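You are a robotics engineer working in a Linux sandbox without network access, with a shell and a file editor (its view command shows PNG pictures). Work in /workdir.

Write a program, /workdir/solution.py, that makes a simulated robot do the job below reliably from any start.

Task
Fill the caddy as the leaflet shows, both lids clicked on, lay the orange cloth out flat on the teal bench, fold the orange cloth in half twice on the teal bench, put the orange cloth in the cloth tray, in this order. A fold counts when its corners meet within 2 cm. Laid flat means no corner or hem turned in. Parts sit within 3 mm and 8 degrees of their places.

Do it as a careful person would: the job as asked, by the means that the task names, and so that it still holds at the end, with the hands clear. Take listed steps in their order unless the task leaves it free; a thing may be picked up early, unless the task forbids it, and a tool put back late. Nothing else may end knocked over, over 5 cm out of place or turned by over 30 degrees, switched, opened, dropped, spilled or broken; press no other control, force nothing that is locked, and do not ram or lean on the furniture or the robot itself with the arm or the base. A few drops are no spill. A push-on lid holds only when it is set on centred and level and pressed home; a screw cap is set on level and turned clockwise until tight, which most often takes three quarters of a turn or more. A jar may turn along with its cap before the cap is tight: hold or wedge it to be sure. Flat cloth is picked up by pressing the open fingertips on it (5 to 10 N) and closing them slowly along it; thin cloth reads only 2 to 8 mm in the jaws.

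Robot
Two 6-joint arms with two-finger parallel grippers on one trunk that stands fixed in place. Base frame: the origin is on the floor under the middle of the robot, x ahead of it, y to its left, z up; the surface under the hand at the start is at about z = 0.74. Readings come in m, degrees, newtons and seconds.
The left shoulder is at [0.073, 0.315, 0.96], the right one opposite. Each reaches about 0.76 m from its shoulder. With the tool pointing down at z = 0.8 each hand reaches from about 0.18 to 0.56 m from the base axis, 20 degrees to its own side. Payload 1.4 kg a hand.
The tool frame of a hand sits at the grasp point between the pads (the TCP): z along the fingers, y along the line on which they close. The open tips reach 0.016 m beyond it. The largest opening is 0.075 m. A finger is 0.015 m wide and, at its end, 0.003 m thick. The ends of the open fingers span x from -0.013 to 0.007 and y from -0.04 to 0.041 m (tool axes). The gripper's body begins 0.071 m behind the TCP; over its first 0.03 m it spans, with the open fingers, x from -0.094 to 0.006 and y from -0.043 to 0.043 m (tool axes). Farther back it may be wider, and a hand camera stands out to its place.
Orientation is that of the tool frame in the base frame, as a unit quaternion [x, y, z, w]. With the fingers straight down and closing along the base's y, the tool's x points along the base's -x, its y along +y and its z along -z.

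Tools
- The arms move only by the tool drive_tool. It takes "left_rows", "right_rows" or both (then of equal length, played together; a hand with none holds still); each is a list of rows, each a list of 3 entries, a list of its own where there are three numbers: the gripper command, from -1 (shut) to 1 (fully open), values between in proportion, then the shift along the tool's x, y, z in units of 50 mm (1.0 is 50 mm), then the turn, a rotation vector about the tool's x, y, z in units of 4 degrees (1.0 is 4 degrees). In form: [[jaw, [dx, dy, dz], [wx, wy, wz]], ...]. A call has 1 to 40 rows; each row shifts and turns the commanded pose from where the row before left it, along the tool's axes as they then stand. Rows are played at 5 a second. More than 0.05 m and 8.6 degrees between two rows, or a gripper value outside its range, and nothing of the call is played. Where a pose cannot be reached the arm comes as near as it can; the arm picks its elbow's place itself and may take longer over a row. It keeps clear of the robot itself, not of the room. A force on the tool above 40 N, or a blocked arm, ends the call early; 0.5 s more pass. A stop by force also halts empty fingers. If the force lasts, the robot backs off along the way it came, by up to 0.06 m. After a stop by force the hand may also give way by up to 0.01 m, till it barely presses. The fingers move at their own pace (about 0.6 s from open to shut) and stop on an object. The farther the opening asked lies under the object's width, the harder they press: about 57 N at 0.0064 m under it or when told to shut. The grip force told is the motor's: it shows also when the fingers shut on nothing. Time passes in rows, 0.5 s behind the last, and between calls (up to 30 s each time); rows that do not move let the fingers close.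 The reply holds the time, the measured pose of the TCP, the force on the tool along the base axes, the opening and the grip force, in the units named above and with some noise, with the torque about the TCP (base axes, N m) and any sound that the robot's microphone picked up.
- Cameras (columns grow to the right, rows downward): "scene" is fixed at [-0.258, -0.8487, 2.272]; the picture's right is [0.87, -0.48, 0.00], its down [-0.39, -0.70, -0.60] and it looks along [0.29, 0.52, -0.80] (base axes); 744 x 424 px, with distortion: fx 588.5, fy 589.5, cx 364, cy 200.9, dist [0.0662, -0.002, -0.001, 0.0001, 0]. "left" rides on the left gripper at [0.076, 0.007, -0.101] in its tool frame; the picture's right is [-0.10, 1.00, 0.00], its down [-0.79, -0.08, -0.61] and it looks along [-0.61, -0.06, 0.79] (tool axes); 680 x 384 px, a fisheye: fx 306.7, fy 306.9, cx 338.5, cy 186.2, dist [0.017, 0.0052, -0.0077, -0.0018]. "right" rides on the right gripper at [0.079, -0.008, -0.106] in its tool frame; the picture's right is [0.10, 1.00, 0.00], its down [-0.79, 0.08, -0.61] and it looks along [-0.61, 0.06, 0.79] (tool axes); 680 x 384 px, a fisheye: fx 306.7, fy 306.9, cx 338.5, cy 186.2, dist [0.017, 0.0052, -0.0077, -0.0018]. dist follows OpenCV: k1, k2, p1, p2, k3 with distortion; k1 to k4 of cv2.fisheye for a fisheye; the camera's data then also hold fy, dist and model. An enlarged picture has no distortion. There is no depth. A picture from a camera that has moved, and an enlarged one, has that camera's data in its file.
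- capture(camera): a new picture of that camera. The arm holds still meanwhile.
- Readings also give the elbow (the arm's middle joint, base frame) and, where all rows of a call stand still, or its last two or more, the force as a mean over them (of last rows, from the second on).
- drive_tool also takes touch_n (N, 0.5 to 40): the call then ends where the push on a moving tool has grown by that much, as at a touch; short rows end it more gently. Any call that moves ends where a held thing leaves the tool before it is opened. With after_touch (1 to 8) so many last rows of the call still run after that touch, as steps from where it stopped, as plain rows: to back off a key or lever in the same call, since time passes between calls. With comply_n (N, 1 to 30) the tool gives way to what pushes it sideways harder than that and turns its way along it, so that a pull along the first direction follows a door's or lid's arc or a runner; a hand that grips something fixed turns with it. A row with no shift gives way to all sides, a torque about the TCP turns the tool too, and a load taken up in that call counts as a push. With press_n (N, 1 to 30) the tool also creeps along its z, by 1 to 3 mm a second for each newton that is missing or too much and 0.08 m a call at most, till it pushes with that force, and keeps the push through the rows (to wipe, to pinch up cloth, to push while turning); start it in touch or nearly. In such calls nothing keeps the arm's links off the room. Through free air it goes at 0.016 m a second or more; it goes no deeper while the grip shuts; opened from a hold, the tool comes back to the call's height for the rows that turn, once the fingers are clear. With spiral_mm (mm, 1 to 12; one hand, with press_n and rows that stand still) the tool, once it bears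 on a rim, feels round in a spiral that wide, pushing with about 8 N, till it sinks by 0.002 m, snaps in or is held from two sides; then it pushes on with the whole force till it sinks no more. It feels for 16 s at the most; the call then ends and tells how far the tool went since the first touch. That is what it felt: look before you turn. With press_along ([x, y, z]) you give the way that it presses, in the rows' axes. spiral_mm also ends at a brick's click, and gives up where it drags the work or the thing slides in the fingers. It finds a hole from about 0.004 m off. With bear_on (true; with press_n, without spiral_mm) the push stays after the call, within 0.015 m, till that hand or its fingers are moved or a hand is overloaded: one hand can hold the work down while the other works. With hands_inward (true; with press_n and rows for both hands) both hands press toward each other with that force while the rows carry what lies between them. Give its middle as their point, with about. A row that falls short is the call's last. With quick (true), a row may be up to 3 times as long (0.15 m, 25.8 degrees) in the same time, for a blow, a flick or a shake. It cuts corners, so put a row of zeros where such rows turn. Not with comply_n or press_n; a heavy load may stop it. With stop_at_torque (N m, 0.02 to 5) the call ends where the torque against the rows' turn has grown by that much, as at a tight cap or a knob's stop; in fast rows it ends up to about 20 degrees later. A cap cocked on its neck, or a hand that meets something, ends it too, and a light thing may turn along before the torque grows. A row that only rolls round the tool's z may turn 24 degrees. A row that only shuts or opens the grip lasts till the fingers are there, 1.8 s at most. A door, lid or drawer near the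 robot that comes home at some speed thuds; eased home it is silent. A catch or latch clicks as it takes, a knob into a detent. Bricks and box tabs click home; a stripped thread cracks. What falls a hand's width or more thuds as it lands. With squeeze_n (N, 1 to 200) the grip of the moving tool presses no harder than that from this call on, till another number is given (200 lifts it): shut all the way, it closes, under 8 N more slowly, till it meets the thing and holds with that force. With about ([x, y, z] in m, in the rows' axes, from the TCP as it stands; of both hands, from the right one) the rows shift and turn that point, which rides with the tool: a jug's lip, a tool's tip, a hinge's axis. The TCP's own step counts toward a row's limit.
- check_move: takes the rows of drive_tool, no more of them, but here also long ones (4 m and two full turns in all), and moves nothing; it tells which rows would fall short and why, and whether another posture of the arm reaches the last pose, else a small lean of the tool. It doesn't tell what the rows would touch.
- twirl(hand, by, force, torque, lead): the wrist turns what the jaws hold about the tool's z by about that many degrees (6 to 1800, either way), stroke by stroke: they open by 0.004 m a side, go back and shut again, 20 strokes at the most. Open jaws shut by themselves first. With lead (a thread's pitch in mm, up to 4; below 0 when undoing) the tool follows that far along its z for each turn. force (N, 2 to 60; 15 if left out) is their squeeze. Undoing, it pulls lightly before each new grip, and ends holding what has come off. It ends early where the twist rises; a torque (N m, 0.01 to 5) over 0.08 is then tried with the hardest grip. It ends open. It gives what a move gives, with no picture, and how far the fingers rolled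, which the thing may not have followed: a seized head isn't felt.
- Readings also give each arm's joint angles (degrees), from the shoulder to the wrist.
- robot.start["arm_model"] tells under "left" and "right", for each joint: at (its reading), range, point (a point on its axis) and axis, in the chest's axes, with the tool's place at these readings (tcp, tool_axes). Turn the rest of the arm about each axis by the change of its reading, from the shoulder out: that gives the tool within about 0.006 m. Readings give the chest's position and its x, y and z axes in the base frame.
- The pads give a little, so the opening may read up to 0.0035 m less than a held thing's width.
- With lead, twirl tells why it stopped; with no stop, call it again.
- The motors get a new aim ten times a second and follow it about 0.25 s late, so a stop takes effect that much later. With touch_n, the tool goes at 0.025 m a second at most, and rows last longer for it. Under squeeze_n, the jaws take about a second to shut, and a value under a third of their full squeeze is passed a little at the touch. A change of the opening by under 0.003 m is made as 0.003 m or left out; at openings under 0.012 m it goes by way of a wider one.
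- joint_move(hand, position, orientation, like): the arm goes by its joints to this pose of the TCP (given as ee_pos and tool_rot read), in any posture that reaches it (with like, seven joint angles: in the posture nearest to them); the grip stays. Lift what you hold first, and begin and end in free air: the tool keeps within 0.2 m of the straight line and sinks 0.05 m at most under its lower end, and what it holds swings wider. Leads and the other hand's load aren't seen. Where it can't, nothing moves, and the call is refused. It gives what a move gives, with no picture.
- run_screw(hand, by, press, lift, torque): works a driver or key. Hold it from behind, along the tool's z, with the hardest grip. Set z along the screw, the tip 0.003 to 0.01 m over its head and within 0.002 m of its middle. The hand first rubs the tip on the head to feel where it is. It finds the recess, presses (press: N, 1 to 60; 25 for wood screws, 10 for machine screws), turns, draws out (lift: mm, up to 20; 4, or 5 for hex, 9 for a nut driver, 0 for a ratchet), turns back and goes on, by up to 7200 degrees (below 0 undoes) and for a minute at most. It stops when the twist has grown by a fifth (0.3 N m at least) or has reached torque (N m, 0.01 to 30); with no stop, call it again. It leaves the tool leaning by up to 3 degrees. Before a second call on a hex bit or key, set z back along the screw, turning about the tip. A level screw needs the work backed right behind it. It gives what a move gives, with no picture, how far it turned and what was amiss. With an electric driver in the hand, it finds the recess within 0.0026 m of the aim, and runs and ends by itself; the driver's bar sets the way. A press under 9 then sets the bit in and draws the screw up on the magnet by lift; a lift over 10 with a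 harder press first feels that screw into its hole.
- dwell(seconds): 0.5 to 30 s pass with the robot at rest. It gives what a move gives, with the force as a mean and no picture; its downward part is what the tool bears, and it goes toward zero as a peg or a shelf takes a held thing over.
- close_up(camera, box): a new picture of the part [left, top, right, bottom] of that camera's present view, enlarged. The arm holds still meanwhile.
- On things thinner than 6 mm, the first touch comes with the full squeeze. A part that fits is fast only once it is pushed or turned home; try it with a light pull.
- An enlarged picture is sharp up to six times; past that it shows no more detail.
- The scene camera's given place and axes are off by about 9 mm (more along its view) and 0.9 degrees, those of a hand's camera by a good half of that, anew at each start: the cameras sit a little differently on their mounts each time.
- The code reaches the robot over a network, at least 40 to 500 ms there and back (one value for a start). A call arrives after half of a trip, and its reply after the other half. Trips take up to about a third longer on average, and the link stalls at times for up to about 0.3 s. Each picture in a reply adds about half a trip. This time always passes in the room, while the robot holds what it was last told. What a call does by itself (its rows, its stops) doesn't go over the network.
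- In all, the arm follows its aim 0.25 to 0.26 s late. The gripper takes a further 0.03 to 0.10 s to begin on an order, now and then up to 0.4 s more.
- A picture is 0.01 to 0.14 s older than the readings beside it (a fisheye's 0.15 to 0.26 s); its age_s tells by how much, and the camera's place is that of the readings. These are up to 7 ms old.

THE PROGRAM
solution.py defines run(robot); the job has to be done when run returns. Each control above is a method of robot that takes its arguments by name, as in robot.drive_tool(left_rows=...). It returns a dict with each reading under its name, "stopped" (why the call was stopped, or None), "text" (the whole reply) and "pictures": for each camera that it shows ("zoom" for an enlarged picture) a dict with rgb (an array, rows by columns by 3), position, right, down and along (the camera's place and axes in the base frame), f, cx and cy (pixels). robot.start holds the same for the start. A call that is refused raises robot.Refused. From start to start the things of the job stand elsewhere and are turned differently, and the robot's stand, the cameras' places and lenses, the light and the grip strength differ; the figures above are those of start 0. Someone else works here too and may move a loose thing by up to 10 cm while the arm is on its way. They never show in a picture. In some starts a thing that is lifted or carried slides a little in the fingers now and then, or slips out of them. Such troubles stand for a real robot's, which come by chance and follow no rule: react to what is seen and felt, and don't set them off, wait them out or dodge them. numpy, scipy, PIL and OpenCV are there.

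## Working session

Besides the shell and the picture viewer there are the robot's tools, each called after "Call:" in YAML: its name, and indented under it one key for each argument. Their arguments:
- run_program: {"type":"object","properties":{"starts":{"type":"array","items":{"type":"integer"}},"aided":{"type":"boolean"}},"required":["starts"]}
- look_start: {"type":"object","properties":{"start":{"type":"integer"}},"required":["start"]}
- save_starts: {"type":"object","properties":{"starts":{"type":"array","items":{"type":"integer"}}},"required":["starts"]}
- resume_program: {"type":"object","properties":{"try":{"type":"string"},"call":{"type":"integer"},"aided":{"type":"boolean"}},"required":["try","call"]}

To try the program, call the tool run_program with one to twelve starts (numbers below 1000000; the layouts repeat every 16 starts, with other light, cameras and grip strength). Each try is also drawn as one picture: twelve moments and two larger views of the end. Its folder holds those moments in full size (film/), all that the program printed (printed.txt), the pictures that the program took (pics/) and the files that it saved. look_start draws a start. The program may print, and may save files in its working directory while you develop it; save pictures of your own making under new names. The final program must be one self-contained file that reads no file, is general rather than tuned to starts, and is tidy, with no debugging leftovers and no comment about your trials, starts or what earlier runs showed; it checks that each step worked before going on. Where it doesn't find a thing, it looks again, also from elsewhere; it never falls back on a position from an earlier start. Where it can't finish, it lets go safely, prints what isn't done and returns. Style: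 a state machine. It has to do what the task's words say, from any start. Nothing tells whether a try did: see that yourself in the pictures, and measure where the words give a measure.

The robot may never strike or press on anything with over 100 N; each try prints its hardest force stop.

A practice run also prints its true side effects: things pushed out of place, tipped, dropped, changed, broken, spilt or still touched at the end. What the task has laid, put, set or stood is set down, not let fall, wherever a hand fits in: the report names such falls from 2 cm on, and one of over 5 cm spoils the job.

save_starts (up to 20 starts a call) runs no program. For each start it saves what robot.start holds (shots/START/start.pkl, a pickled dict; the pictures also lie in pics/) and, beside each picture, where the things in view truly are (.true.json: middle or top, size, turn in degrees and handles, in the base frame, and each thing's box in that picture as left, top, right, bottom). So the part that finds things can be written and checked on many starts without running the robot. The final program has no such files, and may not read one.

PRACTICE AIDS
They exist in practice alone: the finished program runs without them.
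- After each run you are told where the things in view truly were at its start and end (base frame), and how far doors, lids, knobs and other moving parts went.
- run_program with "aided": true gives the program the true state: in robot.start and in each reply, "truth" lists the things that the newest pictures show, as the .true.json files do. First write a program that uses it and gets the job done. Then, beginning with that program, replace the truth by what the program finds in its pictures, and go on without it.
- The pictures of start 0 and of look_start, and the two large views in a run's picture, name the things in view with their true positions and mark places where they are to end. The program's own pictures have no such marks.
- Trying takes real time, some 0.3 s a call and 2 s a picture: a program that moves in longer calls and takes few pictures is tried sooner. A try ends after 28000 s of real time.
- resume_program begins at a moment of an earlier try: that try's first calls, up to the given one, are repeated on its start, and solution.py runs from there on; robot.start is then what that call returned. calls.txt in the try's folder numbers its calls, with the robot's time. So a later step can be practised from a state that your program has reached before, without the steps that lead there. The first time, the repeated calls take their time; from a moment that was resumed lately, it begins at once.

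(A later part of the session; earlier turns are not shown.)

View /workdir/v/b.png

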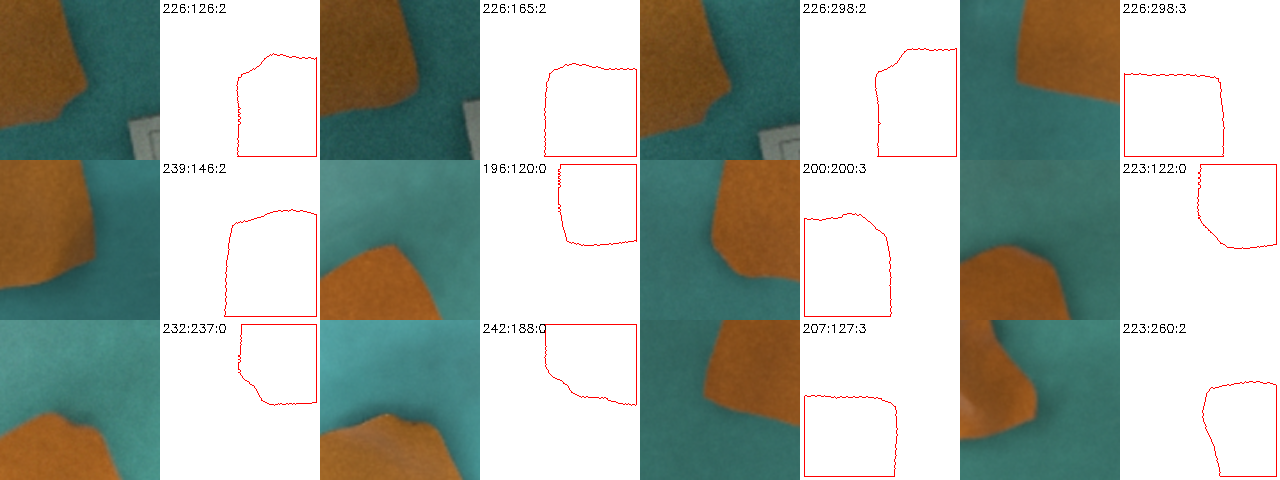

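```bash
cd /workdir/src; wc -l p*.py; cat p7_cloth.py
```

```text
   152 p0_head.py
   378 p1_arm.py
   194 p2_picture.py
   217 p3_survey.py
   233 p4_hands.py
   178 p5_parts.py
   283 p6_caddy.py
   434 p7_cloth.py
   200 p8_job.py
  2269 total


# --------------------------------------------------------------------- cloth

CLOTH = 0.305
UNSAG = 0.6
ZONE = Plan((0.13, -0.65), (0.8, 0.5), 0.002)
LONG_LAY = ((0.347, 0.31), (0.317, 0.28), (0.062, 0.045), (0.027, 0.033), (0.0, 0.025))
SHORT_LAY = ((0.24, 0.175, 40), (0.21, 0.14, 35), (0.15, 0.115, 25), (0.035, 0.025, 8), (0.0, 0.012, 0))
STOW = ((0.24, 0.03), (0.2, 0.045), (0.1, 0.045), (0.02, 0.025), (0, 0.016))
CORNER_DEPTHS, CORNER_OPENING = (0.031, 0.021, 0.039), 0.056
TAUT = CLOTH - 0.042
PIN_DEPTHS, PIN_HEIGHT, PIN_LEAD = (0.037, 0.045, 0.041, 0.05), 0.008, 0.014
FAN = ((-90, 0.06, 0), (-65, 0.075, 0), (-40, 0.065, 0), (-20, 0.05, 0), (0, 0.04, 0), (20, 0.035, -18), (40, 0.03, -35),
       (62, 0.024, -35))


def farthest(points, way):
    """The end of an outline in a direction."""
    return points[np.argsort(points @ towards(way))[-3:]].mean(0)


def keenness(outline, tip):
    """The sharpest angle that an outline makes near a tip, in degrees."""
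    outline, cosines = gaussian_filter1d(outline, 1.5, axis=0, mode="wrap"), [-1]
    for i in np.flatnonzero(norm(outline - tip) < 0.022):
        rays = np.roll(outline, -i, 0) - outline[i]
        first, last = unit(rays[norm(rays) > 0.011][[0, -1]])
        cosines.append(first @ last)
    return np.degrees(np.arccos(max(cosines)))


class Shape:
    """The cloth's outline from above. Its tips and sides count from the near left corner and the near side."""

    def __init__(self, outline):
        self.outline = on_bench(outline)
        self.area = cv2.contourArea(np.float32(outline))
        quads = on_bench(list(itertools.combinations(cv2.convexHull(np.float32(outline))[:, 0].astype(float), 4)))
        tips = quads[cross(quads[:, 2] - quads[:, 0], quads[:, 3] - quads[:, 1])[:, 2].argmax()]
        self.tips = np.roll(tips, -np.argmin((tips + np.roll(tips, -1, 0))[:, 0]), 0)
        lines = []
        for i, (a, b) in enumerate(zip(self.tips, np.roll(self.tips, -1, 0))):
            length, out = norm(b - a), cross(unit(b - a), UP)
            part, bulge = (self.outline - a) @ (b - a) / length ** 2, (self.outline - a) @ out
            middle = (np.abs(part - 0.5) < 0.33) & (bulge > -0.04)
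            if middle.sum() < 5:
                raise Trouble("the cloth's outline is not clear")
            slope, offset = np.polyfit(part[middle], bulge[middle], 1)
            lines.append((a + out * offset, b - a + out * slope))
        self.corners = np.array([a + u * cross(b - a, v)[2] / cross(u, v)[2]
                                 for (a, u), (b, v) in zip(lines, lines[-1:] + lines)])
        self.middles = (self.corners + np.roll(self.corners, -1, 0)) / 2
        self.lengths = norm(self.corners - np.roll(self.corners, -1, 0))
        self.centre = self.corners.mean(0)
        self.diagonals = unit(self.corners - self.centre)
        self.spans = ((self.outline - self.centre) @ self.diagonals.T).max(0)
        self.tucks = []

    def within(self, tip, depth):
        """A point that far inside a tip."""
        return tip + unit(self.outline[norm(self.outline - tip) < 0.04].mean(0) - tip) * depth

    def unevenness(self):
        """By what share the outline falls short of the whole square."""
        return max(1 - self.spans.min() / self.spans.max(), 1 - self.lengths.min() / self.lengths.max(),
                   1.01 - self.area / CLOTH ** 2)

    def is_near(self):
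        return self.centre[0] < 0.455

    def is_narrow(self):
        """Whether the left or the right hem is turned in."""
        return self.lengths[::2].mean() < min(self.lengths[1::2].mean(), CLOTH) - 0.014

    def is_quarter(self, slack):
        """Whether the outline is the square that two good folds leave."""
        return 0.24 - 1.5 * slack < self.area / CLOTH ** 2 < 0.275 + slack and 0.142 - slack < self.lengths.min() and self.lengths.max() < 0.163 + slack


class Cloth:
    """Spreads, folds and stows the cloth."""

    def __init__(self, hands):
        self.hands = hands
        self.both = self.left, self.right = hands.left, hands.right
        self.last_held, self.misses = None, 0
        self.aside = {arm: np.zeros(3) for arm in self.both}

    @property
    def tray(self):
        return self.hands.survey.pose_of("tray")

    @property
    def site(self):
        """The middle of the free stretch of bench between tray and caddy."""
        return vec(np.clip(self.tray.p[0] + 0.01, 0.39, 0.43), self.tray.p[1] + 0.305, BENCH_Z)

    def _viewpoint(self, arm, target, alone):
        side, other = np.sign(arm.chain.base[1]), self.both[arm is self.left]
        for lean, distance, yaw in itertools.product((5, 10, 15, 20, 25, 30, 40), (0.44, 0.40), (55, 70, 40, 20, 0)):
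            goal = self.hands.viewing(arm, target, pointing(-side * yaw, lean), distance, down=24)
            balls = arm.balls(goal)
            room = apart(balls, other.balls(other.pose)) - 0.03 if alone else (balls[:, 1] - target[1]) * side - BALL_RADII
            if arm.comfortable(goal) and np.all(room > 0):
                return goal
        raise Trouble("there is no view of the cloth")

    @staticmethod
    def _outline(plan, pictures, z=BENCH_Z + 0.002, least=0.02, colour="tan"):
        """The largest patch that some picture shows as cloth and none as bench or tray. Tan takes in the cloth's sheen."""
        cloth, teal, blue = (np.max([plan.view(picture, picture.colour(name), z) for picture in pictures], 0) > 0.5
                             for name in (colour, "teal", "blue"))
        outlines = cv2.findContours(np.uint8(cloth & ~teal & ~blue), cv2.RETR_EXTERNAL, cv2.CHAIN_APPROX_NONE)[0]
        outline = max(outlines, key=cv2.contourArea, default=None)
        if outline is None or cv2.contourArea(outline) * plan.cell ** 2 < least ** 2:
            raise Trouble("the cloth was not found")
        return plan.place(outline[:, 0, ::-1])

    def see(self, target):
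        """The cloth's shape, from pictures with the fingers open and shut."""
        hands, arms = self.hands, self.both if target[1] > self.tray.p[1] + 0.1 else [self.right]
        hands.travel({arm: self._viewpoint(arm, target, len(arms) == 1) for arm in arms}, 0.88, jaws=OPEN, rest=1)
        pictures = [hands.look(arm) for arm in arms]
        hands.grip(arms, 0.0)
        return Shape(self._outline(ZONE, pictures + [hands.look(arm) for arm in arms], colour="orange"))

    def find_tucks(self, shape, slack):
        """Note the corners that are turned in: they fall short of where their hems meet, or are blunt from close above."""
        hands = self.hands
        shape.tucks = list(np.flatnonzero(norm(shape.corners - shape.centre) - shape.spans > 0.0125 + 0.001 * slack))
        for pair in (0, 1), (3, 2):
            if shape.tucks:
                break
            tips = dict(zip(self.both, shape.tips[list(pair)]))
            goals = {arm: hands.facing(arm, tip, 0.5 * hands.bearing(arm, tip), 0.26) for arm, tip in tips.items()}
            hands.travel({arm: goal for arm, goal in goals.items() if goal is not None}, 0.88, rest=1)
            for i, (arm, tip) in zip(pair, tips.items()):
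                if goals[arm] is not None:
                    outline = self._outline(Plan(tip[:2] - 0.045, tip[:2] + 0.045, 0.0006), [hands.look(arm)], least=0.01)
                    if keenness(on_bench(outline), tip) > 119 + 3 * slack:
                        shape.tucks.append(i)

    def approach(self, spots, opening):
        """Bring the fingertips close over their (point, yaw); gives the stances in which they will touch."""
        hands = self.hands
        stances = hands.stances({arm: Stance(point + UP * 0.001, yaw) for arm, (point, yaw) in spots.items()}, opening, 0.03)
        overs = hands.stances({arm: stance._replace(tip=tipped(*stance).p - tipped(*stance).R[:, 2] * 0.05)
                               for arm, stance in stances.items()}, opening)
        hands.travel({arm: tipped(*stance) for arm, stance in overs.items()}, 0.86, jaws=opening, rest=1)
        return stances

    def touch_down(self, stances, force):
        hands, goals = self.hands, {arm: tipped(*stance) for arm, stance in stances.items()}
        hovers = {arm: shifted(goal, UP * 0.012) for arm, goal in goals.items()}
        hands.straight(hovers, 0.012, rest=1)
        hands.settle(hovers, 0.0015, 2)
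        hands.straight(goals, 0.004)
        hands.push({arm: -force * UP for arm in stances})

    def pinch(self, stances, force=6):
        """Press the open fingertips on the cloth and close them along it."""
        self.touch_down(stances, force)
        self.shut(stances, int(max(arm.jaw for arm in stances) / 0.005) + 1, force)

    def shut(self, arms, rows, force):
        """Close the fingers to the end, although the cloth may shift in them and stop the call."""
        hands = self.hands
        for _ in range(5):
            if hands.grip(arms, 0.0, rows) and hands.grip(arms, 0.0, 2):
                break
            loose, rows = [arm for arm in arms if arm.name in (hands.reply["stopped"] or "")], 4
            if loose:
                hands.push({arm: -force * UP for arm in loose})
        self.check_hold(arms)

    @staticmethod
    def check_hold(arms):
        if any(not 0.0008 < arm.width < 0.02 for arm in arms):
            raise Trouble("the cloth is not in the fingers")

    def rise(self, arms, height=0.07):
        self.hands.sweep({arm: [arm.stance._replace(tip=arm.stance.tip + UP * height)] for arm in arms})

    def release(self, arms, opening=0.04):
        self.hands.grip(arms, opening, 4)
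        self.rise(arms)

    def line(self):
        """The middle, the heading and the length of the line from the right fingertips to the left."""
        left, right = (arm.stance.tip for arm in self.both)
        return (left + right) / 2, heading(left - right), norm(left - right)

    def swing(self, stops, length, step=0.015):
        """Carry the line between the hands through stops: (its middle, its heading, the two hands' yaws, their roll)."""
        self.hands.sweep({arm: [Stance(middle + towards(way) * length * side, yaws[i], 0, roll) for middle, way, yaws, roll in stops]
                          for i, (arm, side) in enumerate(zip(self.both, (0.5, -0.5)))}, step, rest=1)
        self.check_hold(self.both)

    def hoist(self, top, way, yaws, roll, length):
        """Lift the cloth off the bench, then turn it in the air."""
        middle, first, _ = self.line()
        held, spin = np.array([arm.stance.yaw for arm in self.both]), np.degrees(wrapped(np.radians(way - first)))
        aloft = vec((middle + top)[:2] / 2, top[2] - 0.25 * (top[2] - BENCH_Z))
        self.swing([(middle + UP * 0.05, first, held, 0.2 * roll), (aloft, first, held, 0.7 * roll)]
                   + [(top, first + spin * part, held + (yaws - held) * part, roll) for part in (1 / 3, 2 / 3, 1)], length, 0.02)

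    def _hem_holds(self, shape):
        """Ways to hold one side by its ends, the best first: a long one with whole corners, not held last, that needs little turning."""
        options = []
        for side, away in itertools.product(range(4), (False, True)):
            ends, mirror = shape.tips[[(side + away) % 4, (side + 1 - away) % 4]], -1 if away else 1
            spin = np.degrees(wrapped(np.radians(90 - heading(ends[0] - ends[1]))))
            spots = {arm: (shape.within(end, CORNER_DEPTHS[self.misses % 3]), yaw * mirror - spin / 2)
                     for arm, end, yaw in zip(self.both, ends, (-45, 45))}
            if abs(spin) < 100:
                length = min(norm(ends[0] - ends[1]), CLOTH - 0.005)
                cost = (0.0002 if shape.is_narrow() else 0.0006) * abs(spin) - length + 0.12 * (side == self.last_held)
                cost += 0.13 * (side in shape.tucks or (side + 1) % 4 in shape.tucks)
                options.append((cost + 0.005 * (side == 1) + 0.002 * away, side, spots, spin, away))
        return sorted(options, key=lambda option: option[0])

    def spread(self, shape):
        """Take up one side by its ends, stretch it, and lay the cloth down by drawing it over the bench."""
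        for _, side, spots, spin, away in self._hem_holds(shape):
            with suppress(Trouble):
                stances = self.approach(spots, CORNER_OPENING)
                break
        else:
            raise Trouble("there is no way to take up the cloth")
        self.last_held, self.misses = side, self.misses + 1
        self.pinch(stances)
        self.last_held, self.misses, mirror = (2, 0, -1) if away else (0, 0, 1)
        yaws = np.clip([arm.stance.yaw + spin for arm in self.both], -100, 100)
        top, easy, length = self.site + UP * 0.32, np.array([-30.0, 30.0]) * mirror, self.line()[2]
        self.hoist(top, 90, easy, 0, length)
        while length < TAUT and length - self.line()[2] < 0.01:
            length = min(length + 0.024, TAUT)
            self.swing([(top, 90, easy, 0)], length, 0.02)
        middle = vec(0.475, self.site[1:]) if away else self.site
        self.swing([(middle + vec((back - 0.137) * mirror, 0, height), 90, easy if height > 0.1 else yaws, 0)
                    for back, height in LONG_LAY], self.line()[2])
        self.release(self.both)
        return middle

    def drag(self, shape, away):
        """Press on the far or the near corners and pull them along and apart: what is turned under behind unrolls."""
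        hands, leading, trailing = self.hands, *([[3, 2], [0, 1]][::1 if away else -1])
        spots = [shape.within(tip, 0.022) for tip in shape.tips[leading]]
        spots[1] += (spots[0] - spots[1]) * np.interp(self.tray.p[1] + 0.135, [spots[1][1], spots[0][1]], [0, 1])
        veer = 2 * (shape.spans[trailing] - 0.5 * shape.spans[leading]) @ [1, -1]
        middle = vec(0.63 if away else 0.285, self.site[1] + (np.clip(veer, -0.015, 0) if away else np.clip(veer, 0, 0.04)), BENCH_Z)
        half = min(norm(spots[0] - spots[1]) + 0.04, CLOTH - 0.022) / 2
        stances = self.approach({arm: (spot, hands.bearing(arm, spot)) for arm, spot in zip(self.both, spots)}, 0.0)
        self.touch_down(stances, 3)
        hands.sweep({arm: [stances[arm]._replace(tip=middle + vec(0, side, 0.001), lean=0)]
                     for arm, side in zip(self.both, (half, -half))}, 0.012, press=3, rest=1)
        self.rise(self.both, 0.05)
        return middle + vec(-0.135 if away else 0.135, 0, 0)

    def shake_out(self, shape):
        """Hang a packet from its top corner with one hand, and lay it down on the bench."""
        hands, spot = self.hands, shape.within(farthest(shape.outline, 45), 0.05)
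        arm, other = self.both if spot[1] > max(self.tray.p[1] + 0.15, -0.03) else self.both[::-1]
        hands.park(other)
        self.pinch(self.approach({arm: (spot, hands.bearing(arm, spot))}, 0.04))
        held = arm.stance
        hands.sweep({arm: [held._replace(tip=held.tip + UP * 0.15), Stance(self.site + vec(0.1, 0, 0.34), held.yaw)]}, 0.02, rest=1)
        self.put_down()

    def check_flaps(self, arm, outward, slack):
        """Make sure that a pinch has taken no more than a pleat from the middle of the hem, and has left both corners out."""
        picture, tip, flaps = self.hands.look(arm), on_bench(arm.stance.tip), []
        for side in (-90, 90):
            way = towards(outward + side)
            near = tip + way * 0.138 + towards(outward) * 0.014
            outline = on_bench(self._outline(Plan(near[:2] - 0.06, near[:2] + 0.06, 0.001), [picture])) - tip
            if arm.width > 0.0045 or farthest(outline, outward + side / 2) @ way < 0.124 - slack:
                raise Trouble("the cloth has bunched at the fingers")
            flaps.append((outline[np.abs(outline @ towards(outward) + 0.025) < 0.012] @ way).max())
        if abs(flaps[1] - flaps[0]) > 0.015 + slack:
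            self.aside[arm] += way * np.clip(0.35 * (flaps[1] - flaps[0]), -0.008, 0.008)
            raise Trouble("the fingers hold the hem off its middle")

    def fold_once(self, shape, slack):
        """Hang the cloth from the ends of its middle line and lay it down double. The right hand keeps its hold."""
        ends = shape.middles[[3, 1]] - unit(shape.middles[2] - shape.middles[0]) * 0.001
        ends += unit(ends[::-1] - ends) * 0.012 + [self.aside[arm] for arm in self.both]
        self.left.strictness = self.right.strictness = 4
        stances = self.approach({arm: (end, heading(ends[1] - ends[0])) for arm, end in zip(self.both, ends)}, 0.05)
        self.pinch({arm: stance._replace(roll=-UNSAG) for arm, stance in stances.items()})
        self.left.strictness = self.right.strictness = 1
        for arm, outward in zip(self.both, (ends[0] - ends[1], ends[1] - ends[0])):
            self.check_flaps(arm, heading(outward), slack)
        yaws, length = np.array([-90, -90]), self.line()[2] + 0.003
        crease = vec(0.335, self.site[1:])
        stops = [(crease + vec(back, 0, height), 90, yaws, roll) for back, height, roll in SHORT_LAY]
        self.hoist(*stops[0], length)
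        self.swing(stops[1:], length, 0.012)
        middle, _, length = self.line()
        self.release([self.left])
        return on_bench(middle), length / 2

    def lead(self, held):
        """Move the held end of the crease exactly to a place just over the lower half."""
        hands, right = self.hands, self.right
        goal = tipped(*hands.stances({right: Stance(held, 82, 0, FAN[-1][2])}, 0.0)[right])
        hands.straight({right: goal}, 0.008, rest=1)
        hands.settle({right: goal}, 0.0015, 3, vec(0, 0, TIP))
        self.check_hold([right])

    def _overhead(self, target):
        """A pose of the left hand that looks steeply down on a point and leaves the right one room to go on."""
        left, right = self.both
        others = right.balls(stacked([right.pose, tipped(*right.stance._replace(tip=right.stance.tip + [-0.06, 0.03, 0], yaw=82))]))
        for slant, distance, yaw, roll in itertools.product((0, 6, 12, 20, 30), (0.36, 0.42), (-90, -60, -115), (25, 10, 40)):
            goal = self.hands.viewing(left, target, pointing(yaw, slant - 20, roll), distance, 20, -roll)
            if left.comfortable(goal) and apart(left.balls(goal), others).min() > 0.03:
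                return goal
        raise Trouble("there is no view of the cloth's corners")

    def fold_twice(self, pivot, radius):
        """Turn the right half over like a fan, until its free corner comes to lie on that of the left half."""
        hands, left, right, near = self.hands, self.left, self.right, pivot + vec(0.138, CLOTH / 2, 0)
        plan = Plan(near[:2] - [0.07, 0.13], near[:2] + [0.11, 0.06], 0.001)
        hands.park(left)
        right.strictness = 3
        hands.sweep({right: [Stance(pivot + towards(way) * np.sqrt((radius - 0.005) ** 2 - height ** 2) + UP * height, way, 0, roll)
                             for way, height, roll in FAN]}, 0.01, rest=1)
        self.check_hold([right])
        hands.travel({left: self._overhead(near + vec(0.015, -0.025, 0))}, jaws=OPEN, rest=1)
        outline = on_bench(self._outline(plan, [hands.look(left)], BENCH_Z + 0.006))
        under = farthest(outline[norm(outline - near) < 0.035], 45)
        if norm(under - near) > 0.025:
            raise Trouble("the first fold is askew")
        self.lead(pivot + towards(78) * radius + UP * FAN[-1][1])
        for short in (0.011, 0.0):
            outline = on_bench(self._outline(plan, [hands.look(left)], BENCH_Z + 0.007))
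            beyond = outline[outline[:, 0] > under[0] + 0.004]
            if not len(beyond):
                break
            miss = under + vec(short, 0.003 - 0.8 * short, 0) - farthest(beyond, 40)
            if norm(miss) > 0.04 + 3 * short:
                raise Trouble("the upper half of the cloth has not turned over cleanly")
            held = on_bench(right.stance.tip) + vec(miss[0], miss[1] + 0.8 * miss[0], FAN[-1][1])
            self.lead(vec(held[0], pivot[1] + np.clip(held[1] - pivot[1], radius - 0.02, radius + 0.016), held[2]))
        right.strictness = 1
        return (pivot + under) / 2

    def leave_packet(self):
        self.release([self.right])
        self.hands.park(self.left)
        self.hands.park(self.right)

    def draw_top(self, packet):
        """The top layer lags behind the others. Slide it on with a fingertip until its corner just shows beyond them."""
        hands, corner, out = self.hands, packet.corners[3], unit(packet.corners[3] - packet.corners[2])
        arm, other, top = (self.right, self.left, 0.012) if self.in_tray(packet) else (self.left, self.right, 0.008)
        window = Plan(corner[:2] - 0.028, corner[:2] + [0.015, 0.04], 0.0005)
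        hands.park(other)
        self.touch_down(self.approach({arm: (corner - out * 0.05 + cross(UP, out) * 0.028 + UP * top, -36)}, 0.0), 2)
        start, hems = arm.stance.tip, []
        for stroke in range(15):
            outline = self._outline(window, [hands.look(arm)], BENCH_Z + top, 0.005)
            hems.append(farthest(on_bench(outline), heading(out)) @ out)
            if hems[-1] > hems[0] + 0.0045 or (arm.stance.tip - start) @ out > 0.036:
                break
            if not hands.go_on(arm, out * (0.004 if stroke else 0.012), 0.003):
                break
        self.rise([arm], 0.05)

    def find_tray(self):
        """Look at the tray again, in case it has been moved."""
        hands = self.hands
        goal = hands.fixture_view(self.right, self.tray.p, *VIEWS[0])
        if goal is not None:
            hands.travel({self.right: goal}, 0.9, jaws=OPEN, rest=1)
            hands.survey.loosen("tray", 0.2)
            hands.look(self.right, fixtures=["tray"], search=True)

    def take_packet(self, packet, attempt):
        """Pin the packet with one finger while the other, tilted down on the bench, pushes the last crease up to it."""
        hands, right = self.hands, self.right
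        hands.park(self.left)
        self.find_tray()
        side = int(np.argmin(packet.middles[:, 1]))
        out = heading(cross(packet.corners[(side + 1) % 4] - packet.corners[side], UP)) % 360
        depth = PIN_DEPTHS[attempt % len(PIN_DEPTHS)]
        spot, openings = packet.middles[side] - towards(out) * depth, np.linspace(depth + 0.016, 0, 12)
        right.strictness = 4
        stance = self.approach({right: (spot + towards(out) * openings[0] / 2, out - 270)}, openings[0])[right]
        right.strictness = 1
        steps = np.minimum(PIN_HEIGHT, 0.3 * openings)
        rolls = np.degrees(np.arcsin(PIN_HEIGHT / np.maximum(openings, PIN_HEIGHT / 0.3)))
        leads = np.minimum(np.arange(12) / 2, 1) * PIN_LEAD
        first, *rest = (stance._replace(tip=spot + towards(out) * (opening / 2 - lead) + UP * (step / 2 + 0.001), roll=roll)
                        for opening, step, roll, lead in zip(openings, steps, rolls, leads))
        self.touch_down({right: first}, 4)
        hands.follow({right: [right.joints_for(tipped(*stance)) for stance in rest]}, openings[1:], press=4)
        self.shut([right], 2, 4)
        if right.width < (0.0058, 0.0037, 0.0037, 0.0)[min(attempt, 3)]:
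            raise Trouble("not all layers are in the fingers")

    def stow(self):
        """Draw the held packet over the rim into the tray."""
        right, way = self.right, 270 + np.degrees(wrapped(4 * turn_of(self.tray.R)[2]) / 4)
        held, end = right.stance, self.tray.p + towards(way) * 0.062
        stops = [Stance(end - towards(way) * back + UP * height, way - 270, 0, 10) for back, height in STOW
                 if back <= max((end - held.tip) @ towards(way), 0)]
        self.hands.sweep({right: [held._replace(tip=held.tip + UP * 0.015)] + stops}, 0.012, rest=1)
        self.check_hold([right])
        self.release([right], 0.03)

    def in_tray(self, packet):
        return np.abs(to_local(self.tray, packet.outline)[:, :2]).max() < FIXTURES["tray"].half[0] - 0.004

    def put_down(self):
        """Lay what the hands still hold on the bench, and let go."""
        hands = self.hands
        self.left.strictness = self.right.strictness = 1
        holders = [arm for arm in self.both if arm.laden and arm.stance.tip[2] > BENCH_Z + 0.05]
        with suppress(Trouble):
            if len(holders) == 1:
                hands.park(self.both[holders[0] is self.left])
            if holders:
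                middle = np.mean([arm.stance.tip for arm in holders], 0)
                hands.sweep({arm: [Stance(self.site + vec(back - 0.11, arm.stance.tip[1] - middle[1], height), arm.stance.yaw)
                                   for back, height in LONG_LAY if height < middle[2] - BENCH_Z] for arm in holders})
        for arm in self.both:
            hands.regain(arm)
        hands.grip(self.both, 0.04, 4)
        for arm in sorted(self.both, key=lambda arm: -arm.pose.p[2]):
            with suppress(Trouble):
                hands.park(arm)
```

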